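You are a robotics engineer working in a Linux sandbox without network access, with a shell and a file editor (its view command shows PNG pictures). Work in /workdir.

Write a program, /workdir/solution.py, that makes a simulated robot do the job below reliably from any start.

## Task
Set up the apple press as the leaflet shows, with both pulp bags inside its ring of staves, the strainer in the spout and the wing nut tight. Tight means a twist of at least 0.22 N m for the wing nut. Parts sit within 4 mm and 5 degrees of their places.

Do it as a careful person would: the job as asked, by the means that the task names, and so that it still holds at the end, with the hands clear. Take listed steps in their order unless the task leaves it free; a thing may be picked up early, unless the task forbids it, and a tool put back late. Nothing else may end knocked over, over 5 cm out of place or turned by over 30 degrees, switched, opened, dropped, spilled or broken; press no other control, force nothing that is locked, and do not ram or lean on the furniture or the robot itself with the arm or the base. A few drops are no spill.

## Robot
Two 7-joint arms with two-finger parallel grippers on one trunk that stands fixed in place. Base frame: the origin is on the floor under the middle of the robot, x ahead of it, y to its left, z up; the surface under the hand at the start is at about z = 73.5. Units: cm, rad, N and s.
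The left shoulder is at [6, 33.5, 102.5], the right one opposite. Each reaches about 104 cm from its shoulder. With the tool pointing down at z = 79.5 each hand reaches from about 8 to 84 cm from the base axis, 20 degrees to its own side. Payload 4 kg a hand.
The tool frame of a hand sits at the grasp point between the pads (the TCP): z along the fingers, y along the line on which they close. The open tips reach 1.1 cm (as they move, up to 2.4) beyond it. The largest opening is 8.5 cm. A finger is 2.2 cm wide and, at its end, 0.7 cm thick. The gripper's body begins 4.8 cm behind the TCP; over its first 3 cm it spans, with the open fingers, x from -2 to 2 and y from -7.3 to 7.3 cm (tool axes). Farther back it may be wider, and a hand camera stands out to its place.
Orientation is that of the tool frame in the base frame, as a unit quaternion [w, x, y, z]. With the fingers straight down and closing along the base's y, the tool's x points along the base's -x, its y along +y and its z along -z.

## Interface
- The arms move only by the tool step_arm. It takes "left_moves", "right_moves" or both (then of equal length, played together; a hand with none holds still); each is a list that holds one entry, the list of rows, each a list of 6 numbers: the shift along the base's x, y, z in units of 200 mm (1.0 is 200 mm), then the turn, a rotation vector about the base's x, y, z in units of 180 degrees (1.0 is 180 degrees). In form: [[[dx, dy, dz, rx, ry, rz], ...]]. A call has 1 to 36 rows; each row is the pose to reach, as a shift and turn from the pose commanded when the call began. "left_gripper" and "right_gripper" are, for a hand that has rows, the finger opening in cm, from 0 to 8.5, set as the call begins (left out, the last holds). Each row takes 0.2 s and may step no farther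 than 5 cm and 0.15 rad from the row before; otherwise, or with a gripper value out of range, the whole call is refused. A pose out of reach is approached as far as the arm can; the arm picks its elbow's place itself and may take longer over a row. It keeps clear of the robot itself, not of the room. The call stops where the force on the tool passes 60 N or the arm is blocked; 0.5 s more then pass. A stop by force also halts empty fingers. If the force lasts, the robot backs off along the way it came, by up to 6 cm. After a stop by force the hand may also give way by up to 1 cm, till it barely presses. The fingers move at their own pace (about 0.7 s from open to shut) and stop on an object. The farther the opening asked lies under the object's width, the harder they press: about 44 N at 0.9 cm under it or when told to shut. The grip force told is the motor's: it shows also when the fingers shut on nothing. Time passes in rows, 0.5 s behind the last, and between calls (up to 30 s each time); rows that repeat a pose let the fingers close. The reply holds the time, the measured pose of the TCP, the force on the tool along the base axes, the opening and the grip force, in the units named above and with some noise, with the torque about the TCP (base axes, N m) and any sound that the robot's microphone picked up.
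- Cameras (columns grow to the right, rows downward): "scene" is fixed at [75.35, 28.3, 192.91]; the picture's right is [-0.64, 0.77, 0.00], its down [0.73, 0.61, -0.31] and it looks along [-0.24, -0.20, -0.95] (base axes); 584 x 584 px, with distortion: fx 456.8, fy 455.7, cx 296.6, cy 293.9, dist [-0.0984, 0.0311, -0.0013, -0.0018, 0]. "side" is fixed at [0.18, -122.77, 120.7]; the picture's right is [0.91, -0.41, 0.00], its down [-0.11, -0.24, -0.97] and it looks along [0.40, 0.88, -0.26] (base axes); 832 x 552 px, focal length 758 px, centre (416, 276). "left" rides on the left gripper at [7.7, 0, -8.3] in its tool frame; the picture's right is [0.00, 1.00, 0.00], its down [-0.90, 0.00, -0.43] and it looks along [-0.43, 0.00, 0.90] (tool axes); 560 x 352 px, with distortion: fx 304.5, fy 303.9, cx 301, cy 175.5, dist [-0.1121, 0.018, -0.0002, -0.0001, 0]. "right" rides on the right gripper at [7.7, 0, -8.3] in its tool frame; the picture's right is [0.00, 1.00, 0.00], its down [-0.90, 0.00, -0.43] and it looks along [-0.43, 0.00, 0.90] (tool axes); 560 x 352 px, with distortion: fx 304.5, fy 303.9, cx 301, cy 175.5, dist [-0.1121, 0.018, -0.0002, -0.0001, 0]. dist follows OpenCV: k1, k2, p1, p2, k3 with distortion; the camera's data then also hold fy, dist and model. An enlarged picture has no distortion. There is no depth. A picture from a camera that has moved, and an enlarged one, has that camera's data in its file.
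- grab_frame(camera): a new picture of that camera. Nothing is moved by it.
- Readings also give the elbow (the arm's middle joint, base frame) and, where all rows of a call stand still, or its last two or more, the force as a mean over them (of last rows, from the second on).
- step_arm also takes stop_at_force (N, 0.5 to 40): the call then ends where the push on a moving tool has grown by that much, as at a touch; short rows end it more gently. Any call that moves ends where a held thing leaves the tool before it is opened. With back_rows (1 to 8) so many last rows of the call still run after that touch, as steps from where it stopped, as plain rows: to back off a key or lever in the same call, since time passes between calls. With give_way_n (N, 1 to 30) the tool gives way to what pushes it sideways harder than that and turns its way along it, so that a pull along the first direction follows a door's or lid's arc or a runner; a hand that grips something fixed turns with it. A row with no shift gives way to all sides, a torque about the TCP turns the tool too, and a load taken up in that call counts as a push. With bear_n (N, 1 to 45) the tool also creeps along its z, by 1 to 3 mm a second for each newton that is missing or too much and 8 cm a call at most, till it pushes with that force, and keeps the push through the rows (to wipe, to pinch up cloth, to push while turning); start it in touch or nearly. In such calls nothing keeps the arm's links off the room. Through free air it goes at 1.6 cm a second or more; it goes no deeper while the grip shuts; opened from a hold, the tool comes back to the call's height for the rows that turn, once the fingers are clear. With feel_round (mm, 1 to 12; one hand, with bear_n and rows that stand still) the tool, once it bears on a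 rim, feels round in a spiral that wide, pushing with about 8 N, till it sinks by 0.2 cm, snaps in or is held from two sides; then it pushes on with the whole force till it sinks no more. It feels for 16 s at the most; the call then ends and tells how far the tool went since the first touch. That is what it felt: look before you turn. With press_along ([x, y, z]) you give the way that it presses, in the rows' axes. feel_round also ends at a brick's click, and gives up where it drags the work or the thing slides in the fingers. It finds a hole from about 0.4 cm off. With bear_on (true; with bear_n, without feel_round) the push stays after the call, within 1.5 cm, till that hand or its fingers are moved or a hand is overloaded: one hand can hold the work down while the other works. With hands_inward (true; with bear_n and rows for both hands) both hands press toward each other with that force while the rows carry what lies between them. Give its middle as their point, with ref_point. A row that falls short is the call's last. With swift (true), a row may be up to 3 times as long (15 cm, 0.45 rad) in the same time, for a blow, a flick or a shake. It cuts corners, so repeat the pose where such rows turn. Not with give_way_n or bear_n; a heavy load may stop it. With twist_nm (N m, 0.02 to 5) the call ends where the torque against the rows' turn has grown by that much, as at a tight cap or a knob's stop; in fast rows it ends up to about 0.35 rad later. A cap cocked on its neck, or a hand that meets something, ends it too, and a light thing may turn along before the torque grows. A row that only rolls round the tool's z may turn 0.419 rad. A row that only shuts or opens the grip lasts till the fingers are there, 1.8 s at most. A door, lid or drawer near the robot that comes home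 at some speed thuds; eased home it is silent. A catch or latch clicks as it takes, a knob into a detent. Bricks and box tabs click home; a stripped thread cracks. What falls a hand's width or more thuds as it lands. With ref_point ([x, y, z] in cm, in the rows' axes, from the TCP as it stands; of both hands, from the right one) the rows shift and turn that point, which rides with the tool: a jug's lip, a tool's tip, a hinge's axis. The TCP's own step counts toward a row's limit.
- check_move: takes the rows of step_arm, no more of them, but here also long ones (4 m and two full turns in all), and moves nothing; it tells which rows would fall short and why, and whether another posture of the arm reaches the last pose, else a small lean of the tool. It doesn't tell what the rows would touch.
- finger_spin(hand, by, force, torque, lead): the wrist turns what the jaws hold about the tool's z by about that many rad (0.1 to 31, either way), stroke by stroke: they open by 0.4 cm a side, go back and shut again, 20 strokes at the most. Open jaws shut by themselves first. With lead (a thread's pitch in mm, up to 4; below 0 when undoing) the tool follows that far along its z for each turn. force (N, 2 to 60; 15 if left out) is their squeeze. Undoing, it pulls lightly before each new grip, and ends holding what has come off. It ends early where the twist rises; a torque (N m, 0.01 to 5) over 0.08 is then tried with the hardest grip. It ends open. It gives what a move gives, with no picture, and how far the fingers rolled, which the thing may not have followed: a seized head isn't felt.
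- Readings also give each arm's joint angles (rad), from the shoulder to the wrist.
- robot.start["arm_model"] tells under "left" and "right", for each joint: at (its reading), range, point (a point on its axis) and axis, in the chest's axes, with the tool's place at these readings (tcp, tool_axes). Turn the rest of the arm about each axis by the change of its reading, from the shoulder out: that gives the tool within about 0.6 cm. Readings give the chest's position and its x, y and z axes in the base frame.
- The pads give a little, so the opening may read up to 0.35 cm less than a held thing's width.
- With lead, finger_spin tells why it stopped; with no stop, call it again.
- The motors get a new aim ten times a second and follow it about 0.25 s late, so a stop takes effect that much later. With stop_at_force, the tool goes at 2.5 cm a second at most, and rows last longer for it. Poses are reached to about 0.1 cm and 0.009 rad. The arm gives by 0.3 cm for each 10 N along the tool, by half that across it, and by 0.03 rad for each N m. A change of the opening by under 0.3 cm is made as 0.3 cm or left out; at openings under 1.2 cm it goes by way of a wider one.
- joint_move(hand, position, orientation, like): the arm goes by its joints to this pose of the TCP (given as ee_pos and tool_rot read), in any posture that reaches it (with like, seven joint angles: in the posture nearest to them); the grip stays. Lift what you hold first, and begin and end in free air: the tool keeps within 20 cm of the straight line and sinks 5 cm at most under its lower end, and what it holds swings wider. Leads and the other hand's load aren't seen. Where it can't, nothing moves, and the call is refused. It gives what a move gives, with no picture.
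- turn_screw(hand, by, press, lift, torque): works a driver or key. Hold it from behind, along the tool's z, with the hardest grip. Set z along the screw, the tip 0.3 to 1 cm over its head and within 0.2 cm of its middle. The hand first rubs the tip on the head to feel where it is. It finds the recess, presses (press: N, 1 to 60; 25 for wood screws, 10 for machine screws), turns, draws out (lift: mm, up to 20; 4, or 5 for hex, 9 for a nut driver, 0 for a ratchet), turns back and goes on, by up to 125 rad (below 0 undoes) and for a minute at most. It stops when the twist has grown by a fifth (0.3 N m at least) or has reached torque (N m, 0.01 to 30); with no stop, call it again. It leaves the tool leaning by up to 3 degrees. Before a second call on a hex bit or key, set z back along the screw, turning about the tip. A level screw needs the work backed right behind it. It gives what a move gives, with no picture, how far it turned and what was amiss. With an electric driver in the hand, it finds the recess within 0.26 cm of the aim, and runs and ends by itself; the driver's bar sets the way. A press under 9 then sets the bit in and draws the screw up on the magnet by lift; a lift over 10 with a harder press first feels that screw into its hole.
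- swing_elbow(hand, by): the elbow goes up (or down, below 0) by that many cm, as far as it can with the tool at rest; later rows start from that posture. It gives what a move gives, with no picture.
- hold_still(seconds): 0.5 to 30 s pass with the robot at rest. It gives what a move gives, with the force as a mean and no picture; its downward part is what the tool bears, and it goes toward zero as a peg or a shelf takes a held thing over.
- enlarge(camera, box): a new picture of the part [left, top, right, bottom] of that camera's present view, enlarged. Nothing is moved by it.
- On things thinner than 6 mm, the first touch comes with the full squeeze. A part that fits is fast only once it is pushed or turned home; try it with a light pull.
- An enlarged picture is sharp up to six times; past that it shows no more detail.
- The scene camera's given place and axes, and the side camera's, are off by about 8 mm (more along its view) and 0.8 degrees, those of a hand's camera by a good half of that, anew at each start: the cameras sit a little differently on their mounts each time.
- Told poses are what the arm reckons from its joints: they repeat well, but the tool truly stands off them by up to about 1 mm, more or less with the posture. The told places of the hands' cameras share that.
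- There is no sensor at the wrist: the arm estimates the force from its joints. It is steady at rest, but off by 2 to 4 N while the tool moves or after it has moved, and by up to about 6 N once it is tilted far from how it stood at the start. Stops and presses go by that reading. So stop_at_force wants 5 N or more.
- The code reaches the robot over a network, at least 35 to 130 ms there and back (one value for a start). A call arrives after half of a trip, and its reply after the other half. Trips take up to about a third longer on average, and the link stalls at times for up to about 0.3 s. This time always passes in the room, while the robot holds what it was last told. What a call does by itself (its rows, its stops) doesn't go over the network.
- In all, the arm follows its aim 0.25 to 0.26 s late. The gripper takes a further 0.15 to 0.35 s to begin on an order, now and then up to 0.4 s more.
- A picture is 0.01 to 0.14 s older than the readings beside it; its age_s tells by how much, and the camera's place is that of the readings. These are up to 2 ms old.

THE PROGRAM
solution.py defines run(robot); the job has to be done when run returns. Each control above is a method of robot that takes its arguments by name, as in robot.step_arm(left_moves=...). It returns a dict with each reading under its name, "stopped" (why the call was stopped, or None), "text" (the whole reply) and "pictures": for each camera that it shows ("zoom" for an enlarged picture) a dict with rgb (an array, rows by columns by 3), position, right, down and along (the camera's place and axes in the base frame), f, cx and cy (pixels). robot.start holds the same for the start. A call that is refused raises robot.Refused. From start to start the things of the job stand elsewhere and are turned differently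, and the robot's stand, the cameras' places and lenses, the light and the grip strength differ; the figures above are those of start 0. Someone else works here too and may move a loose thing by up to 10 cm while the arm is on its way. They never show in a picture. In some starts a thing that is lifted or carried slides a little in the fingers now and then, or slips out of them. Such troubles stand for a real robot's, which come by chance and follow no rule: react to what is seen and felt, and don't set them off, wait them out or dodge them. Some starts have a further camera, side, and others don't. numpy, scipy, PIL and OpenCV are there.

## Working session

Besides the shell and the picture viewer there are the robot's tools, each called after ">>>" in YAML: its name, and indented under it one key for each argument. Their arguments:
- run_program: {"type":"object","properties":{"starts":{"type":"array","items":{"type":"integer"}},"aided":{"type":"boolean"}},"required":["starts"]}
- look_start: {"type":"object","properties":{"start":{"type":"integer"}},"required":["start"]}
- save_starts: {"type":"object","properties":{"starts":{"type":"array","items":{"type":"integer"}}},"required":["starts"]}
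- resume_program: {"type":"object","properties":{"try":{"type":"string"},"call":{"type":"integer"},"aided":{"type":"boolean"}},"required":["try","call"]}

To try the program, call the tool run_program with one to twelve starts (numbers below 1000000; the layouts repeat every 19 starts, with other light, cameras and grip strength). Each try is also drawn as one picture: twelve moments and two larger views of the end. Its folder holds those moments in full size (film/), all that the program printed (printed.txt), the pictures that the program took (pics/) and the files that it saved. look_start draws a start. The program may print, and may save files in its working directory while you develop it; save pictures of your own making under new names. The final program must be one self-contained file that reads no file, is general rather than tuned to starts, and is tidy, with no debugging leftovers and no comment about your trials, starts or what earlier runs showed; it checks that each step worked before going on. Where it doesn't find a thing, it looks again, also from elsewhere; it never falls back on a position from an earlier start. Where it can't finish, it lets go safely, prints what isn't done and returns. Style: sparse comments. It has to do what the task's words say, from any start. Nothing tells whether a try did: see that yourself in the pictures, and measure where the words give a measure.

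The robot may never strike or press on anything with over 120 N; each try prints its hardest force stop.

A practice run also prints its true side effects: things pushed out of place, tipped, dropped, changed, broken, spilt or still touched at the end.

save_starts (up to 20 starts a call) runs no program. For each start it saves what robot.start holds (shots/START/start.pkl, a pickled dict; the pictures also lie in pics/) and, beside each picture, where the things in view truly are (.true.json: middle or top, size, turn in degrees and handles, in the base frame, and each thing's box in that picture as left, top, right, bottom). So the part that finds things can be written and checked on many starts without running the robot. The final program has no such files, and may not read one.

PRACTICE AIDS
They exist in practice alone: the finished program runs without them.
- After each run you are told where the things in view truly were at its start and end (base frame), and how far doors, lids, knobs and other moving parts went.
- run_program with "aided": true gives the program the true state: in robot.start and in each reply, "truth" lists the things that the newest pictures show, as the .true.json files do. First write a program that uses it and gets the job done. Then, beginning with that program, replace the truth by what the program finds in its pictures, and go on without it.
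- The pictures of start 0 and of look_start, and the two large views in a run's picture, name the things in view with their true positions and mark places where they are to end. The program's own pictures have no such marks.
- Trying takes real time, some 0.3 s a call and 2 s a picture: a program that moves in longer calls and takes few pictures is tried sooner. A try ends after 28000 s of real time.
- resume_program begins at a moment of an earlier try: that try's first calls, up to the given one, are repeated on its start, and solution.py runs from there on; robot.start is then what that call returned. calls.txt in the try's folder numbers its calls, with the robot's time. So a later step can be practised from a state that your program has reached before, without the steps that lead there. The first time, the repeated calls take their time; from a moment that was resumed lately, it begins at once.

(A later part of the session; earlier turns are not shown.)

```bash
cd /workdir && cat src/20_parts.py src/30_vision.py
```

```text
# ---------------------------------------------------------------- shapes of the parts

def disc(r, n=48):
    a = np.arange(n) * 2 * PI / n
    return r * np.c_[np.cos(a), np.sin(a)]


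def oblong(hx, hy, x=0.0, y=0.0):
    return np.array([[-hx, -hy], [hx, -hy], [hx, hy], [-hx, hy]]) + [x, y]


def stack(*layers):
    """Corners of a convex solid from (outline, height) layers."""
    return np.vstack([np.c_[xy, np.full(len(xy), z)] for xy, z in layers])


def prism(xy, z0, z1):
    return stack((xy, z0), (xy, z1))


def drum(r, z0, z1, bevel):
    return stack((disc(r - bevel), z0), (disc(r), z0 + bevel), (disc(r), z1 - bevel), (disc(r - bevel), z1))


def along(points, spacing, closed=True, measure=None):
    """Evenly spaced points on a polyline, with its direction there."""
    points = np.asarray(points, float)
    measure = points if measure is None else measure
    if closed:
        points, measure = np.vstack([points, points[:1]]), np.vstack([measure, measure[:1]])
    s = np.r_[0, np.cumsum(np.linalg.norm(np.diff(measure, axis=0), axis=1))]
    n = int(np.clip(s[-1] / spacing, 2, 400))
    at = (np.arange(n) + 0.5) * s[-1] / n
    i = np.searchsorted(s, at) - 1
    d = points[i + 1] - points[i]
    return points[i] + d * ((at - s[i]) / (s[i + 1] - s[i]))[:, None], d / np.linalg.norm(d, axis=1)[:, None]


def crease(xy, z, spacing, shade=0, closed=True):
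    """An edge seen from above: point, direction and shade (1: brighter on its left, -1: darker)."""
    P, D = along(np.c_[xy, np.full(len(xy), z)], spacing, closed)
    return np.c_[P, D, np.full(len(P), shade)]


def border(xy, z0, z1, spacing, closed=True):
    """An upright wall round the left of a polyline: point, outward normal, foot and top."""
    P, D = along(xy, spacing, closed)
    return np.c_[P, D[:, 1], -D[:, 0], np.tile([z0, z1], (len(P), 1))]


def turn_creases(E, a):
    return np.c_[E[:, :3] @ rot_z(a).T, E[:, 3:6] @ rot_z(a).T, E[:, 6]]


def box(hx, hy, z0, z1, x=0.0, y=0.0):
    return [0, x, y, hx, hy, z0, z1]


def ring(r0, r1, z0, z1):
    return [1, 0, 0, r0 or -r1, r1, z0, z1]


def skin(block):
    kind, x, y, a, b, z0, z1 = block
    xy = disc(b, int(np.clip(6 * b, 8, 48))) if kind else np.vstack([oblong(a, b, x, y), along(oblong(a, b, x, y), 1.5)[0]])
    return stack(*[(xy, z) for z in np.linspace(z0, z1, int((z1 - z0) / 2) + 2)])


class Posture:
    """A way to rest on the table, with the borders and some inner points that show from above."""

    def __init__(self, borders, core=(), period=2 * PI, local=np.eye(4)):
        self.borders, self.core, self.period, self.local = np.vstack(borders), np.array(core, float), period, local


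class Shape:
    """bulk is the room taken; solids (by their outlines) and creases give the edges to fit."""

    def __init__(self, name, bulk, solids=(), creases=(), postures=(), colour="warm", period=2 * PI):
        self.name, self.solids, self.postures, self.colour, self.period = name, list(solids), list(postures), colour, period
        self.bulk = np.array(bulk, float)
        self.creases = np.vstack(creases) if creases else np.zeros((0, 7))
        self.cloud = np.vstack([skin(b) for b in self.bulk])
        self.low, self.high = self.cloud.min(0), self.cloud.max(0)
        self.middle = (self.low + self.high) / 2
        self.radius = np.linalg.norm(self.cloud - self.middle, axis=1).max()

    def distance(self, P):
        """Signed distance of points in the shape's frame from its bulk."""
        kind, x, y, a, b, z0, z1 = self.bulk.T
        x, y, z = P[..., :1] - x, P[..., 1:2] - y, P[..., 2:]
        r = np.hypot(x, y)
        d = np.array([np.where(kind, a - r, abs(x) - a), np.where(kind, r - b, abs(y) - b), np.maximum(z0 - z, z - z1)])
        return (np.sqrt((np.maximum(d, 0) ** 2).sum(0)) + np.minimum(d.max(0), 0)).min(-1)

    def turns(self):
        """The turns that leave the shape the same."""
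        return [flat(yaw=a) for a in np.arange(0, 2 * PI - 0.01, self.period or rad(15))]


class Thing:
    """A shape at a place; it moves along with its holder."""

    def __init__(self, shape, local, holder=None):
        self.shape, self.local, self.holder = shape, local, holder

    @property
    def T(self):
        return self.holder.T @ self.local if self.holder else self.local

    @property
    def middle(self):
        return apply(self.T, self.shape.middle)

    def put(self, T, holder):
        self.local, self.holder = inv(holder.T) @ T if holder else T, holder


def clearance(shape, T, things, enough):
    """The least distance between a shape and these things, if that is less than enough."""
    least = enough
    for thing in things:
        other, M = thing.shape, inv(T) @ thing.T
        if shape.distance(apply(M, other.middle)) > other.radius + least:
            continue
        for A, B, N in ((shape, other, M), (other, shape, inv(M))):
            P = apply(N, B.cloud)
            P = P[((P > A.low - least) & (P < A.high + least)).all(1)]
            if len(P) and least > 0:
                least = min(least, A.distance(P).min())
    return least


@functools.lru_cache(None)
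def hand_shape(gap):
    """Fingers, knuckles, body, wrist and camera in the tool frame."""
    tip, g = reach(gap), gap / 2
    parts = [(1.1, g, g + 0.7, tip - 0.65, tip), (1.1, g, g + 1.33, tip - 4, tip - 0.65),
             (1.3, g, g + 3.1, tip - 5, tip - 4), (1.4, min(g, 1.2), g + 3.7, tip - 5.8, tip - 5),
             (1.4, min(g, 1.2), g + 4.3, -4.8, tip - 5.8)]
    fingers = [box(hx, (y1 - y0) / 2, z0, z1, 0, side * (y0 + y1) / 2) for hx, y0, y1, z0, z1 in parts for side in (1, -1)]
    return Shape("hand", fingers + [box(2.0, 5.8 + gap / 5.7, -7.8, -4.8), ring(0, 4.4, -24, -7.8), ring(0, 6.5, -36, -24),
                                    box(0.9, 1.8, -12, -7.8, -4.6), box(3.5, 1.8, -13.5, -7.4, 6.8), box(2.2, 4.8, -16.3, -13.5, 5.6)])


FLOOR, SOCKET_TOP, SPINDLE_TOP, RING_R, SLOT_X, BAG_X = 5.0, 7.2, 19.7, 6.0, 12.0, 2.8
SOCKET_ANGLES = rad(15 + 30 * np.arange(12))


def pan_creases():
    socket = np.vstack([crease(oblong(0.886, 1.385, RING_R), SOCKET_TOP, 0.55, 1),
                        crease(oblong(0.722, 1.221, RING_R), SOCKET_TOP, 0.55, -1)])
    out = [turn_creases(socket, a) for a in SOCKET_ANGLES]
    out += [crease(disc(10.6, 180)[6:-5], 6.88, 0.6, 0, False), crease(disc(10.09, 180)[6:-5], 6.88, 0.6, -1, False)]
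    for s in (1, -1):
        out.append(crease([(10.7, 1.73 * s), (13.4, 1.73 * s)], 6.84, 0.25, 0, False))
        out += [crease([(x, 0.93 * s), (x, 1.33 * s)], 6.88, 0.1, -shade * s, False)
                for x, shade in ((11.5, 1), (11.7, -1), (12.3, 1), (12.5, -1))]
    return out


def bag_outline(r, x):
    a = np.linspace(-1, 1, 25) * np.arccos(x / r)
    return r * np.c_[np.cos(a), np.sin(a)] - [BAG_X, 0]


def leaflet_border():
    rise = np.arange(1.0, 12, 1.5)
    sides = [np.c_[0.6 * rise, 21 * s + 0 * rise, 0 * rise, s + 0 * rise, rise, rise] for s in (1, -1)]
    return sides + [border([(0, 21), (0, -21)], 0.2, 0.2, 1.5, False)]


WING = np.array([(1.3, 0.47), (3.7, 1.13), (3.95, 1.39), (3.95, 2.77), (3.76, 3.12), (3.36, 3.3), (2.42, 3.3), (1.3, 2.07)])
RACK_HOLES = [flat(x, y, 0.6) for x in (-5.4, 0, 5.4) for y in (-2.6, 2.6)]
TRAY_SLOT, TRAY_PEG = flat(2.6, 0, 0.4), flat(-2.6, 0, 2.45)

PAN = Shape("pan", [ring(0, 10.6, 0, FLOOR), ring(10.1, 10.6, 0, 6.9), ring(5.1, 7.0, 0, SOCKET_TOP), ring(0, 13.0, 0, 2.5),
                    box(1.7, 1.73, 4.5, 6.85, SLOT_X), ring(0, 0.56, 0, SPINDLE_TOP)], [], pan_creases(),
            [Posture([border(disc(10.5)[2:-1], 4.8, 6.9, 2.2, False),
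                      border([(11.2, -1.73), (13.6, -1.73), (13.6, 1.73), (11.2, 1.73)], 4.8, 6.9, 0.8, False)], disc(9.8, 5))],
            "red")
RACK = Shape("rack", [box(7.8, 5.0, 0, 2.4)], [prism(oblong(7.8, 5.0), 0, 2.4)], [],
             [Posture([border(oblong(7.8, 5.0), 0, 2.4, 1.2)], disc(3, 5), PI)], period=PI)
TRAY = Shape("tray", [box(5.0, 2.2, 0, 1.55)], [prism(oblong(5.0, 2.2), 0, 1.55)], [],
             [Posture([border(oblong(5.0, 2.2), 0, 1.55, 0.8)], [(0, 1.2), (0, -1.2)], PI)], period=PI)
JUG = Shape("jug", [ring(0, 7.5, 0, 28)], [], [], [Posture([border(disc(5.6), 0, 12, 1.2)], disc(3, 5), 0)], period=0)
LEAFLET = Shape("leaflet", [box(9 - 1.2 * k, 21.5, 0, 4 * k + 3, 8.5 + 1.2 * k) for k in range(7)], [], [],
                [Posture(leaflet_border(), [(1, y) for y in (-20, -7, 7, 20)])], "paper")
STRAINER = Shape("strainer", [box(1.3, 0.15, 0, 3.8)], [prism(oblong(1.3, 0.15), 0, 3.8)],
                 [crease(oblong(1.3, 0.15), 3.8, 0.1)], [], "paper", PI)
BAG = Shape("pulp bag", [box(0.9, 4.5, 0, 5.9, -1.1), box(1.6, 3.4, 0, 5.9, -0.4), box(2.0, 1.8, 0, 5.9)],
            [stack((bag_outline(4.4, 0.95), 0), (bag_outline(4.8, 0.8), 1.1), (bag_outline(4.8, 0.8), 5.0),
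                   (bag_outline(4.5, 0.95), 5.8))], [],
            [Posture([border(bag_outline(4.75, 0.85), 0.5, 5.4, 0.7)], [(0, 0), (-0.8, 2), (-0.8, -2)])])
STAVE = Shape("stave", [box(1.1, 0.6, 0, 11)],
              [stack((oblong(0.9, 0.4), 0), (oblong(1.1, 0.6), 0.2), (oblong(1.1, 0.6), 10.8), (oblong(0.9, 0.4), 11))],
              [crease(oblong(0.9, 0.4), 11, 0.12)], [], period=PI)
LUG = np.array([(7.3, -0.68), (8.64, -0.68), (8.64, 0.68), (7.3, 0.68)])
LUGS = Shape("lugs", [box(0.8, 0.7, 0, 2.0, s * 7.85) for s in (1, -1)], [], [crease(s * LUG, 1.85, 0.1, 0, False) for s in (1, -1)])
HOOP = Shape("hoop", [ring(5.9, 7.15, 0, 1.9), *LUGS.bulk], [prism(s * LUG, 0.1, 1.93) for s in (1, -1)],
             [crease(disc(7.08, 120), 1.86, 0.4), crease(disc(5.89, 120), 1.86, 0.4)],
             [Posture([border(disc(7.15), 0, 1.9, 2.0), border(disc(5.9)[::-1], 1.9, 0.3, 2.0)], period=0)], "dark", PI)
PLATE = Shape("plate", [ring(0, 4.9, 0, 1.4), ring(0, 1.6, 0, 3.4)], [drum(4.9, 0, 1.4, 0.2), drum(1.6, 1.3, 3.4, 0.05)],
              [crease(disc(0.655), 3.4, 0.12, -1)], [Posture([border(disc(4.9), 0, 1.3, 1.0)], disc(3, 5), 0)], period=0)
BLOCK = Shape("block", [ring(0, 2.4, 0, 3.6)], [drum(2.4, 0, 3.6, 0.2)], [],
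              [Posture([border(disc(2.4), 0.1, 3.5, 0.6)], disc(1.6, 5), 0)], period=0)
WASHER = Shape("washer", [ring(0, 1.6, 0, 0.33)], [drum(1.58, 0, 0.33, 0.03)], [crease(disc(0.74), 0.33, 0.15)],
               [Posture([border(disc(1.6), 0, 0.3, 0.4)], disc(1.15, 5), 0)], "yellow", 0)
NUT = Shape("wing nut", [ring(0, 1.39, 0, 2.13), box(3.98, 0.35, 0.8, 3.3)],
            [drum(1.39, 0, 2.13, 0.11)] + [np.array([(s * x, y, z) for x, z in WING for y in (-0.35, 0.35)]) for s in (1, -1)],
            [crease(disc(0.8), 2.13, 0.15)],
            [Posture([border(np.vstack([[(1.3, 0)], WING, WING[::-1] * [-1, 1], [(-1.3, 0)]]) - [0, 1.5], 1.2, 1.7, 0.55)],
                     [(0, -0.5), (2.8, 0.6), (-2.8, 0.6)], local=pose((0, -1.5, 1.4), rot_v((-PI / 2, 0, 0))))], "red", PI)


# ---------------------------------------------------------------- vision

ON_TABLE = np.eye(6)[[0, 1, 5]]
SPANS = (0.4, 0.3, 0.2, 0.15, 0.1, 0.07)


def ramp(x, low, high):
    return np.clip((x - low) / (high - low), 0, 1)


class View:
    """A hand camera's picture without distortion, and where it was taken from."""

    def __init__(self, picture, tcp, gap, error, margin):
        rgb = np.ascontiguousarray(picture["rgb"])
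        self.f, self.centre = picture["f"], np.array([picture["cx"], picture["cy"]])
        if picture.get("dist") is not None:
            K = np.array([[self.f, 0, picture["cx"]], [0, picture.get("fy", self.f), picture["cy"]], [0, 0, 1]])
            straight = K.copy()
            straight[1, 1] = self.f
            rgb = cv2.undistort(rgb, K, np.array(picture["dist"], float), None, straight)
        self.rgb = rgb
        self.img = cv2.GaussianBlur(rgb.astype(np.float32), (0, 0), 0.7)
        u, _, vt = np.linalg.svd(np.array([picture["right"], picture["down"], picture["along"]], float).T)
        self.tool = pose(tcp, u @ vt @ MOUNT[:3, :3].T)
        self.correct(error)
        self.blocked = np.ones(rgb.shape[:2], np.uint8)
        self.blocked[3:-3, 3:-3] = 0
        self.cover([apply(self.tool, prism(oblong(a + margin, b + margin, x, y), z0, z1 + margin))
                    for _, x, y, a, b, z0, z1 in hand_shape(round(gap, 1)).bulk[:10]])
        self.maps = {}

    def correct(self, error):
        T = self.tool @ MOUNT @ error
        self.C, self.R = pos(T), T[:3, :3]

    def project(self, P):
        q = (P - self.C) @ self.R
        return q[..., :2] / np.maximum(q[..., 2:], 0.5) * self.f + self.centre

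    def look_up(self, image, P):
        uv = np.rint(self.project(P)).astype(int)
        h, w = image.shape[:2]
        return image[np.clip(uv[..., 1], 0, h - 1), np.clip(uv[..., 0], 0, w - 1)]

    def sees(self, P):
        return self.look_up(self.blocked, P) == 0

    def cover(self, solids, mask=None):
        for solid in solids:
            hull = cv2.convexHull(np.clip(self.project(solid), -9000, 9000).astype(np.int32))
            cv2.fillConvexPoly(self.blocked if mask is None else mask, hull, 1)

    def colour(self, name):
        """Colour classes from 0 to 1, judged against the table's grey."""
        if not self.maps:
            r, g, b = np.log(self.img + 6).transpose(2, 0, 1)
            grey = (r - b < 0.12) & (g > np.log(50)) & (g < np.log(215)) & (g - r < 0.25) & (self.blocked == 0)
            warm0, red0, light0 = [np.median(c[grey]) if grey.sum() > 200 else np.median(c) for c in (r - b, r - g, g)]
            warm = ramp(r - b - warm0 + 0.15 * ramp(g - light0, 0.2, 0.5) * (g - b - (warm0 - red0) > 0.06), 0.1, 0.22)
            self.maps = dict(warm=warm, red=ramp(r - g - red0, 0.4, 0.6), dark=-g,
                             yellow=ramp(2 * g - r - b, 0.25, 0.5), paper=ramp(np.maximum(r, g) - light0, 0.2, 0.4))
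        return self.maps[name]

    def grain(self, blur):
        """Sharp edges as vectors of twice their angle, blurred by so many pixels."""
        sharp = np.log(self.img + 20) - cv2.GaussianBlur(np.log(self.img + 20), (0, 0), 2.0)
        gx, gy = [cv2.Sobel(sharp, cv2.CV_32F, *order, scale=0.125) for order in ((1, 0), (0, 1))]
        xx, yy, xy = (gx * gx).sum(2), (gy * gy).sum(2), (gx * gy).sum(2)
        floor = 6 * np.median(xx + yy) + 1e-5
        return cv2.GaussianBlur(np.dstack([yy - xx, -2 * xy]) / (xx + yy + floor)[..., None], (0, 0), blur)

    def hidden(self, P, things):
        """Which points lie in or behind these things."""
        rays = (self.C - P) / np.linalg.norm(self.C - P, axis=1)[:, None]
        out = np.zeros(len(P), bool)
        for thing in things:
            to_middle = thing.middle - P
            t = (to_middle * rays).sum(1)
            near = ~out & (np.linalg.norm(to_middle - t[:, None] * rays, axis=1) < thing.shape.radius)
            if near.any():
                M, t = inv(thing.T), np.maximum(t[near] - thing.shape.radius, 0.1)
                start, way = apply(M, P[near]), rays[near] @ M[:3, :3].T
                least = np.inf
                for _ in range(14):
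                    d = thing.shape.distance(start + t[:, None] * way)
                    least, t = np.minimum(least, d), t + np.maximum(d, 0.15)
                out[near] = least < 0.02
        return out

    def edges(self, shape, T, things=()):
        """The shape's edges that this picture should show: points, directions and shades."""
        solids = [apply(T, s) for s in shape.solids]
        E = shape.creases if (self.C - apply(T, shape.high)) @ T[:3, 2] > 0 else shape.creases[:0]
        out = [np.c_[apply(T, E[:, :3]), E[:, 3:6] @ T[:3, :3].T, E[:, 6]]]
        for solid in solids:
            uv = self.project(solid).astype(np.float32)
            hull = cv2.convexHull(uv, returnPoints=False)[:, 0]
            P, D = along(solid[hull], 6.0, measure=uv[hull])
            others = np.zeros_like(self.blocked)
            depth = norm(solid.mean(0) - self.C)
            self.cover([s for s in solids if s is not solid and norm(s.mean(0) - self.C) < depth + 0.5], others)
            out.append(np.c_[P, D, np.zeros(len(P))][self.look_up(others, P) == 0])
        E = np.vstack(out)
        E = E[self.sees(E[:, :3])]
        return E[~self.hidden(E[:, :3], things)]

    def headings(self, P, Q):
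        """The picture's directions from points P to Q."""
        d = self.project(Q) - self.project(P)
        return d / (np.linalg.norm(d, axis=-1, keepdims=True) + 1e-9)

    def backing(self, grain, P, d):
        """How strongly the picture shows an edge along d at P."""
        g = self.look_up(grain, P)
        return self.sees(P) * (g[..., 0] * (d[..., 0] ** 2 - d[..., 1] ** 2) + g[..., 1] * 2 * d[..., 0] * d[..., 1])

    def support(self, shape, T, things=()):
        """The share of the shape's edges that the picture shows, in the direction where it is least."""
        E = self.edges(shape, T, things)
        P, d = E[:, :3], self.headings(E[:, :3], E[:, :3] + 0.01 * E[:, 3:6])
        shown = d[self.backing(self.grain(max(1.2, 0.035 * self.f / norm(pos(T) - self.C))), P, d) > 0.12]
        return np.linalg.eigvals(np.linalg.solve(d.T @ d + 0.5 * np.eye(2), shown.T @ shown)).real.min()

    def match(self, E, span):
        """For each edge point: the way across it, and how far that way the picture's edge lies."""
        P, D = E[:, :3], E[:, 3:6]
        across = np.cross(D, self.C - P)
        across /= np.linalg.norm(across, axis=1)[:, None] + 1e-9
        pixel = (P - self.C) @ self.R[:, 2] / self.f
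        width = max(1.5, span / np.median(pixel))
        k = np.arange(-np.ceil(width) - 1, np.ceil(width) + 1.1, 0.5)
        profile = 0
        for j in (-1, 0, 1):
            Q = P[:, None] + pixel[:, None, None] * (across[:, None] * k[:, None] + j * D[:, None])
            uv = self.project(Q).astype(np.float32)
            profile = profile + cv2.remap(self.img, uv, None, cv2.INTER_LINEAR, borderMode=cv2.BORDER_REPLICATE) / 3
        slope = profile[:, 2:] - profile[:, :-2]
        k = k[1:-1]
        strength = np.linalg.norm(slope, axis=2) * (E[:, 6:] * slope.sum(2) <= 0)
        mid = strength[:, 1:-1]
        merit = np.sqrt(mid) * (mid >= strength[:, 2:]) * (mid > strength[:, :-2]) * np.exp(-0.5 * (k[1:-1] / width) ** 2)
        i, j = np.arange(len(P)), merit.argmax(1) + 1
        a, b, c = strength[i, j - 1], strength[i, j], strength[i, j + 1]
        offset = (k[j] + 0.25 * (a - c) / np.minimum(a - 2 * b + c, -1e-6)) * pixel
        return across, offset, (merit.max(1) > 0) & (b > 5)


def fit(views, shape, T, things=(), spans=SPANS, freedom=None, about=None, arm=None):
    """Moves T along the given twists till the shape's edges lie on the pictures' edges.

    With arm, that hand's camera error is fitted too."""
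    if freedom is None:
        freedom = ON_TABLE if shape.period or abs(T[2, 2]) < 0.5 else ON_TABLE[:2]
    for span in spans:
        pivot = pos(T) if about is None else about
        rows, offsets = [], []
        for view in views:
            E = view.edges(shape, T, things)
            if not len(E):
                continue
            m, offset, found = view.match(E, span)
            J = np.c_[m, np.cross(E[:, :3] - pivot, m)] @ freedom.T
            if arm:
                J = np.c_[J, -m @ view.R, -np.cross(E[:, :3] - view.C, m) @ view.R]
            rows.append(J[found])
            offsets.append(offset[found])
        if sum(map(len, rows)) < 12:
            break
        J, e = np.vstack(rows), np.concatenate(offsets)
        x = np.zeros(J.shape[1])
        for _ in range(8):
            w = 1 / (1 + ((e - J @ x) / (0.35 * span)) ** 2) ** 2
            x = np.linalg.solve(J.T @ (J * w[:, None]) + 0.02 * np.eye(len(x)), J.T @ (w * e))
        twist = x[:len(freedom)] @ freedom
        T = shifted(turned(T, twist[3:], pivot), twist[:3])
        if arm:
            arm.cam_error = arm.cam_error @ pose(x[-6:-3], rot_v(x[-3:]))
            for view in views:
                view.correct(arm.cam_error)
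    return T


def best_pose(views, shape, T, poses, things, step):
    """Of poses near T, about step apart, the one whose edges the pictures support most."""
    moves, scores = np.array(poses) @ inv(T), np.zeros(len(poses))
    for view in views:
        E = view.edges(shape, T, things)
        grain = view.grain(max(0.8, 0.5 * step * view.f / norm(pos(T) - view.C)))
        for i in range(0, len(moves) if len(E) else 0, 500):
            M = moves[i:i + 500]
            P, Q = [X @ M[:, :3, :3].transpose(0, 2, 1) + M[:, None, :3, 3] for X in (E[:, :3], E[:, :3] + 0.01 * E[:, 3:6])]
            scores[i:i + 500] += view.backing(grain, P, view.headings(P, Q)).sum(1)
    return poses[int(scores.argmax())]


def template_scores(views, colour, borders, places, yaw, margin):
    """How well the borders part a colour from the surroundings, for each place."""
    R = rot_z(yaw)[:2, :2]
    xy, normal = places[:, None] + borders[:, :2] @ R.T, borders[:, 2:4] @ R.T
    hits, seen = np.zeros(xy.shape[:2]), np.zeros(xy.shape[:2])
    for view in views:
        height = TABLE + np.where(((view.C[:2] - xy) * normal).sum(2) > 0, borders[:, 4], borders[:, 5])
        inner, outer = np.dstack([xy - margin * normal, height]), np.dstack([xy + 1.3 * margin * normal, height])
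        valid = view.sees(inner) & view.sees(outer)
        a, b = view.look_up(view.colour(colour), inner), view.look_up(view.colour(colour), outer)
        hits += valid * (ramp(a - b, 0.03, 0.2) if colour == "dark" else a * (1 - b))
        seen += valid
    return (hits / np.maximum(seen, 1)).sum(1) / np.maximum((seen > 0).sum(1), 0.7 * len(borders))


def grid(centre, half, step):
    half = np.broadcast_to(half, 2)
    return np.array(list(itertools.product(*[c + np.arange(-h, h + 1e-6, step) for c, h in zip(centre[:2], half)])))


def search(views, shape, posture, centre, half, things=(), count=2):
    """The best poses on the table for a shape within a window, as (score, pose)."""
    score_at = functools.partial(template_scores, views, shape.colour, posture.borders)
    places, inside = grid(centre, half, 0.8), np.linalg.norm(posture.borders[:, :2], axis=1).min()
    for thing in things:
        places = places[thing.shape.distance(apply(inv(thing.T), np.c_[places, np.full(len(places), TABLE + 1)])) > 0.7 * inside]
    found = []
    for yaw in np.arange(0, 0.1 if shape is PAN else posture.period or 0.1, rad(10)):
        near = places
        if len(posture.core):
            core = apply(flat(z=TABLE + posture.borders[:, 5].mean(), yaw=yaw), np.c_[posture.core, np.zeros(len(posture.core))])
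            core = np.c_[places, np.zeros(len(places))][:, None] + core
            seen = np.array([v.sees(core) for v in views])
            hits = np.array([v.look_up(v.colour(shape.colour), core) for v in views]) * seen
            near = places[hits.sum((0, 2)) > 0.55 * seen.sum((0, 2)) + 0.3]
        if len(near):
            scores = score_at(near, yaw, 0.55)
            found += [(scores[i], near[i], yaw) for i in np.argsort(-scores)[:60]]
    peaks = []
    for _, xy, yaw in sorted(found, key=lambda f: -f[0]):
        if len(peaks) < count and all(norm(xy - other) > 1.2 * shape.radius for other, _ in peaks):
            peaks.append((xy, yaw))
    out = []
    for xy, yaw in peaks:
        for window, step, turn, margin in ((0.8, 0.27, rad(4), 0.35), (0.24, 0.12, rad(1.5), 0.22)):
            near = grid(xy, window, step)
            tries = yaw + turn * np.arange(-2, 3) if posture.period else np.zeros(1)
            if shape is PAN and margin > 0.3:
                tries = np.arange(0, 2 * PI, turn)
            scores = np.array([score_at(near, a, margin) for a in tries])
            i, j = np.nonzero(scores >= scores.max() - 0.005)
            xy, yaw = near[j].mean(0), tries[i[0]] + wrap(tries[i] - tries[i[0]]).mean()
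        out.append((float(score_at(xy[None], yaw, 0.5)[0]), flat(*xy, TABLE, yaw) @ posture.local))
    return out


def hoop_pose(views, T, things):
    """The hoop near T: first its ring, then its lugs, by their edges alone."""
    T = best_pose(views, HOOP, T, [shifted(T, (x, y, 0)) for x, y in grid((0, 0), 2.1, 0.14)], things, 0.14)
    return best_pose(views, LUGS, T, [T @ flat(yaw=a) for a in rad(np.arange(0, 180, 0.7))], (), 0.14)
```

```bash
cd /workdir && cat src/40_motion.py src/45_grasps.py src/50_scene.py
```

```text
# ---------------------------------------------------------------- free paths and viewpoints

CLUTTER = Shape("whatever may have been moved", [box(90, 120, 0, 3.0, 60)])
CLUTTER.cloud = CLUTTER.cloud[:0]


class Bench:
    """The two arms among the things on the table."""

    def __init__(self, robot):
        self.robot = robot
        self.left, self.right = self.arms = Arm(robot, "left"), Arm(robot, "right")
        self.things, self.parked = [], set()

    def others(self, *apart):
        return [t for t in self.things if t not in apart]

    def room(self, arm, T, enough):
        """The clearance of a hand, with what it holds, at a pose."""
        things = self.others(arm.held) + [Thing(CLUTTER, flat(z=TABLE))]
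        least = clearance(hand_shape(round(arm.gap, 1)), T, things, enough)
        return clearance(arm.held.shape, T @ arm.held.local, things, least) if arm.held else least

    def ascent(self, arm, T, level):
        """Poses straight up from T that lean toward the shoulder where the arm needs it."""
        poses, axis, lean = [T], unit(np.cross(UP, arm.shoulder - pos(T))), 0
        limit = max(1.2, min(arm.solve(T)[1], 3) + 0.3)
        rise = max(0, level - T[2, 3])
        for height in np.linspace(0, rise, int(np.ceil(rise / 2.5)) + 1)[1:]:
            leans = [(a, turned(raised(T, height), rad(a) * axis, pos(T) + height * UP)) for a in range(lean, 50, 3)]
            lean, P = next(((a, P) for a, P in leans if arm.solve(P)[1] < limit), (None, None))
            if P is None:
                return None
            poses.append(P)
        return poses

    def route(self, arm, goal):
        """The lowest way up, across by the joints and down that keeps clear of everything."""
        best = -np.inf, None
        for level in np.arange(min(arm.T[2, 3], goal[2, 3], 120), 126, 3.0):
            up, down = self.ascent(arm, arm.aim, level), self.ascent(arm, goal, level)
            if not up or not down:
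                continue
            q0, q1 = arm.solve(up[-1])[0] if len(up) > 1 else arm.q, arm.solve(down[-1])[0]
            if q1 is None:
                continue
            least = 3.5
            for T in arm.arc(up[-1], q0, down[-1], q1):
                least = self.room(arm, T, least)
                if least <= max(best[0], 0):
                    break
            if least > best[0]:
                best = least, (up, down[::-1], q1)
            if least >= 3.5:
                break
        if best[0] < 1.0:
            raise Trouble("no free way for the %s arm" % arm.side)
        return best[1]

    def travel(self, arm, goal, alone=True):
        if alone:
            self.park(self.left if arm is self.right else self.right)
        self.parked.discard(arm)
        up, down, q = self.route(arm, goal)
        if len(up) > 1:
            arm.move(*up[1:])
        arm.swing(down[0], q)
        if len(down) > 1:
            arm.move(*down[1:])

    def park(self, arm):
        if arm not in self.parked:
            self.travel(arm, pose((30, 54 * arm.sign, 110), hand_rot(PI)), alone=False)
            self.parked.add(arm)

    def viewpoints(self, arm, point, distance, tilts=(0, 12, 24, 36), sides=(0,)):
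        """Poses from which the hand's camera faces a point, as (cost, pose), cheapest first.

        The camera is tilted toward the shoulder, or so many degrees to a side of it."""
        axis, found = unit(np.cross(UP, arm.shoulder - point)), []
        for tilt, side, yaw in itertools.product(rad(tilts), rad(sides), rad(np.arange(0, 360, 20))):
            R = rot_v(tilt * rot_z(side) @ axis) @ hand_rot(yaw, CAMERA_PITCH) @ MOUNT[:3, :3]
            T = pose(point - distance * R[:, 2], R) @ inv(MOUNT)
            q, cost = arm.solve(T)
            if cost < 1.5:
                found.append((cost + 2 * tilt - abs(side) + 0.1 * abs(q[4:] - arm.q[4:]).sum(), T))
        return (f for f in sorted(found, key=lambda f: f[0]) if self.room(arm, f[1], 3.5) >= 3.5)

    def overlook(self, point, distance=34):
        """Brings a camera above a point and returns its arm."""
        options = [(cost + 0.3 * (arm in self.parked), T, arm) for arm in self.arms
                   for cost, T in itertools.islice(self.viewpoints(arm, point, distance), 1)]
        if not options:
            raise Trouble("no camera gets a view of the place")
        _, T, arm = min(options, key=lambda o: o[0])
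        self.travel(arm, T)
        arm.jaws(WIDE)
        return arm


    def look_round(self, point, distance=38):
        """Pictures of a place from above and from three sides."""
        arm = self.overlook(point, distance)
        views = [arm.view()]
        for sides in ((110, 85, 60), (0,), (-110, -85, -60)):
            for _, T in itertools.islice(self.viewpoints(arm, point, distance, (27, 37), sides), 1):
                self.travel(arm, T)
                views.append(arm.view())
        return views

# ---------------------------------------------------------------- grasps

Grasp = collections.namedtuple("Grasp", "tool width before after cost")
Plan = collections.namedtuple("Plan", "cost arm thing grasp start goal")
HOVER = 5.0


def grasps(point, yaw, pad, width, before, after, pitches, cost=0.0):
    """Tool poses in a part's frame with the point pad behind the tips; before and after are openings."""
    rotations = [hand_rot(yaw, pitch) for pitch in rad(pitches)]
    return [Grasp(pose(point - R[:, 2] * (reach(width) - pad), R), width, before, after, cost) for R in rotations]


LEANS = (0, -10, 10, -20, 20, -30, 30, -40, 40, 50)
GRASPS = {
    STRAINER: grasps((0, 0, 3.2), 0, 0.6, 0.3, 1.8, 1.5, LEANS) + grasps((0, 0, 3.2), PI / 2, 0.6, 2.6, 3.8, 3.3, LEANS, 3),
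    STAVE: grasps((0, 0, 10.2), 0, 0.85, 1.2, 2.6, 1.9, LEANS) + grasps((0, 0, 10.2), PI / 2, 0.85, 2.2, 3.4, 2.9, LEANS, 1.5),
    BAG: [g for side in (1, -1) for way in (1, -1) for off in (1.9, 2.3) for g in
          grasps((0, side * off, 5.0), way * PI / 2, 0.85, 3.9, 5.6, 4.25, side * way * np.array([12, 20, 28, 36]), off - 1.9)],
    HOOP: [g for yaw, cost in ((PI, 0), (0, 2)) for x in (8.35, 8.6) for g in
           grasps((x, 0, 1.0), yaw, 0.6, 1.4, 3.0, 2.4, LEANS, cost + 2 * (x - 8.35))],
    PLATE: grasps((0, 0, 2.7), 0, 0.7, 3.2, 4.6, 3.9, LEANS),
    BLOCK: grasps((0, 0, 2.5), 0, 1.0, 4.8, 6.4, 5.6, LEANS),
    WASHER: grasps((0, 0, 0.16), 0, 0.3, 3.2, 4.4, 4.0, LEANS[:7]),
    NUT: grasps((0, 0, 2.1), PI / 2, 0.7, 8.0, WIDE, WIDE, (60, 70, 50, 80, 90, 30, 10, 0))
    + grasps((0, 0, 2.1), PI / 2, 0.7, 8.0, WIDE, WIDE, (-60, -70, -50, -80, -90, -30, -10), 1.0),
}


def hand_room(grasp, gap, T, things, enough):
    """The clearance of the hand that takes or leaves a part at T with this opening."""
    hand, tool = hand_shape(gap), T @ grasp.tool @ flat(z=reach(grasp.width) - reach(gap))
    return clearance(hand, tool, things, min(enough, apply(tool, hand.cloud)[:, 2].min() - TABLE))


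def shaft(shape, T, things):
    """How far a part has to rise from this pose to be clear of the other things."""
    return next((h + 1 for h in range(26, 2, -1) if clearance(shape, raised(T, h), things, 1.2) < 1.2), 3)


def plan_move(arms, thing, goals, things):
    """The cheapest way to take a part and set it at one of the goal poses, or None; arms maps arms to costs."""
    shape = thing.shape
    starts = [thing.T @ turn for turn in shape.turns()]
    shafts = functools.lru_cache(None)(lambda i: shaft(shape, goals[i], things))

    def effort(arm, tool):
        return arm.solve(tool)[1] + tilt_of(tool) * (tilt_of(tool) + 0.3)

    def best_end(arm, grasp, poses, gap, rise, bound):
        best = bound, None
        costs = [effort(arm, T @ grasp.tool) for T in poses]
        for i in np.argsort(costs):
            if costs[i] >= best[0]:
                break
            cost = max(costs[i], effort(arm, raised(poses[i] @ grasp.tool, rise(i))))
            room = hand_room(grasp, gap, poses[i], things, 0.8) if cost < best[0] else 0
            if room > 0.08 and cost + 4 * (0.8 - room) ** 2 < best[0]:
                best = cost + 4 * (0.8 - room) ** 2, poses[i]
        return best

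    best = Plan(14.0, *[None] * 5)
    for grasp, arm in itertools.product(GRASPS[shape], arms):
        cost = grasp.cost + arms[arm]
        if cost < best.cost and clearance(hand_shape(grasp.before), grasp.tool, [Thing(shape, np.eye(4))], 1) > 0.04:
            taking, start = best_end(arm, grasp, starts, grasp.before, lambda i: HOVER, best.cost - cost)
            if start is not None:
                setting, goal = best_end(arm, grasp, goals, grasp.after, shafts, best.cost - cost - taking)
                if goal is not None:
                    best = Plan(cost + taking + setting, arm, thing, grasp, start, goal)
    return best if best.arm else None


# ---------------------------------------------------------------- finding the parts

TABLE_WINDOW = (52, 12), (32, 66)
BACK_WINDOW = (85, 15), (25, 60)
CONTENTS = {RACK: [(STAVE, hole) for hole in RACK_HOLES], TRAY: [(STRAINER, TRAY_SLOT), (WASHER, TRAY_PEG)]}
SURE = 0.45


class Scene(Bench):
    def add(self, shape, local, holder=None):
        thing = Thing(shape, local, holder)
        self.things.append(thing)
        for content, place in CONTENTS.get(shape, ()):
            self.add(content, place, thing)
        return thing

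    def every(self, shape):
        return [t for t in self.things if t.shape is shape]

    def inside(self, holder):
        return [t for t in self.things if t.holder is holder]

    def survey(self, shift=0):
        """Pictures of the whole table from above, with the arms that took them."""
        rows, views = [(41, 15), (52, 4), (66, 0)], []
        for arm, y, stops in ((self.right, -26, rows), (self.left, 16, rows), (self.left, 52, rows[::-1])):
            arm.jaws(WIDE)
            for x, back in stops:
                R = hand_rot(PI + rad(2 * shift), CAMERA_PITCH - rad(back))
                self.travel(arm, pose(np.array([x - abs(shift) / 2, y + shift, 120]) - R @ pos(MOUNT), R))
                views.append((arm, arm.view()))
        return views

    def calibrate(self, arm):
        """Finds how the camera sits on the hand from several views of the pan."""
        options, chosen, views = list(self.viewpoints(arm, pos(self.pan.T) + SOCKET_TOP * UP, 38, (15, 25, 35))), [], []
        for _ in range(5):
            chosen.append(max(options, key=lambda o: min([norm(difference(o[1], T)[1]) for T in chosen] + [2]) - 0.2 * o[0])[1])
        for T in sorted(chosen, key=lambda T: arm.solve(T)[0][6]):
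            self.travel(arm, T)
            views.append(arm.view(apply(self.pan.T, PAN.creases[:, :3])))
        self.pan.put(fit(views, PAN, self.pan.T, spans=(0.9, 0.7, 0.5, 0.4, 0.3, 0.2, 0.15, 0.1, 0.08, 0.08), arm=arm), None)
        arm.calibrated = min(view.support(PAN, self.pan.T) for view in views) > SURE

    def take_stock(self):
        survey = self.survey()
        views = [view for _, view in survey]
        self.pan = self.add(PAN, search(views, PAN, PAN.postures[0], *TABLE_WINDOW)[0][1])
        for arm in self.arms:
            self.calibrate(arm)
        for arm, view in survey:
            view.correct(arm.cam_error)
        for shape in (LEAFLET, RACK, RACK, PLATE, TRAY, NUT, BAG, BAG, JUG, HOOP, BLOCK):
            found = search(views, shape, shape.postures[0], *(BACK_WINDOW if shape in (LEAFLET, JUG) else TABLE_WINDOW), self.things)
            if found and found[0][0] > 0.3:
                self.add(shape, found[0][1])
        for thing in sorted(self.inside(None), key=lambda t: -t.middle[1]):
            if thing.shape not in (PAN, LEAFLET, JUG) and not self.inspect(thing):
                self.locate(thing)

    def confirm(self, thing, view, spans=SPANS):
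        """Fits a thing to a picture; keeps the result if the picture bears it out."""
        others = self.others(thing)
        T = fit([view], thing.shape, thing.T, others, spans)
        sure = view.support(thing.shape, T, others) > SURE
        if sure:
            thing.put(T, thing.holder)
        return sure

    def inspect(self, thing):
        """A close look from above; of a rack or tray also which way round it stands."""
        arm = self.overlook(thing.middle)
        contents = self.inside(thing)
        points = np.vstack([apply(t.T, t.shape.cloud) for t in [thing] + contents])
        view = arm.view(np.vstack([points + [x, y, 0] for x, y in disc(1.5, 4)]))
        if thing.shape is HOOP:
            thing.put(hoop_pose([view], thing.T, self.others(thing)), thing.holder)
        if not self.confirm(thing, view, (0.7, 0.5) + SPANS):
            return False
        if thing.shape in CONTENTS:
            def backing(T):
                return sum(view.support(t.shape, fit([view], t.shape, T @ t.local)) for t in contents)
            thing.put(max((thing.T @ turn for turn in thing.shape.turns()), key=backing), None)
        return True

    def locate(self, thing):
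        """Looks for a thing round its last place, then all over the table."""
        shape, last = thing.shape, thing.middle
        others = self.others(thing, *self.inside(thing))
        for shift in (None, 7, -7):
            if shift is None:
                views, window = [self.overlook(last, 40).view()], (last, 14)
            else:
                views, window = [view for _, view in self.survey(shift)], TABLE_WINDOW
            found = [f for posture in shape.postures for f in search(views, shape, posture, *window, others)]
            for score, T in sorted(found, key=lambda f: -f[0])[:3]:
                if score > 0.3:
                    thing.put(T, None)
                    if self.inspect(thing):
                        return
        raise Trouble("the %s is not to be found" % shape.name)
```

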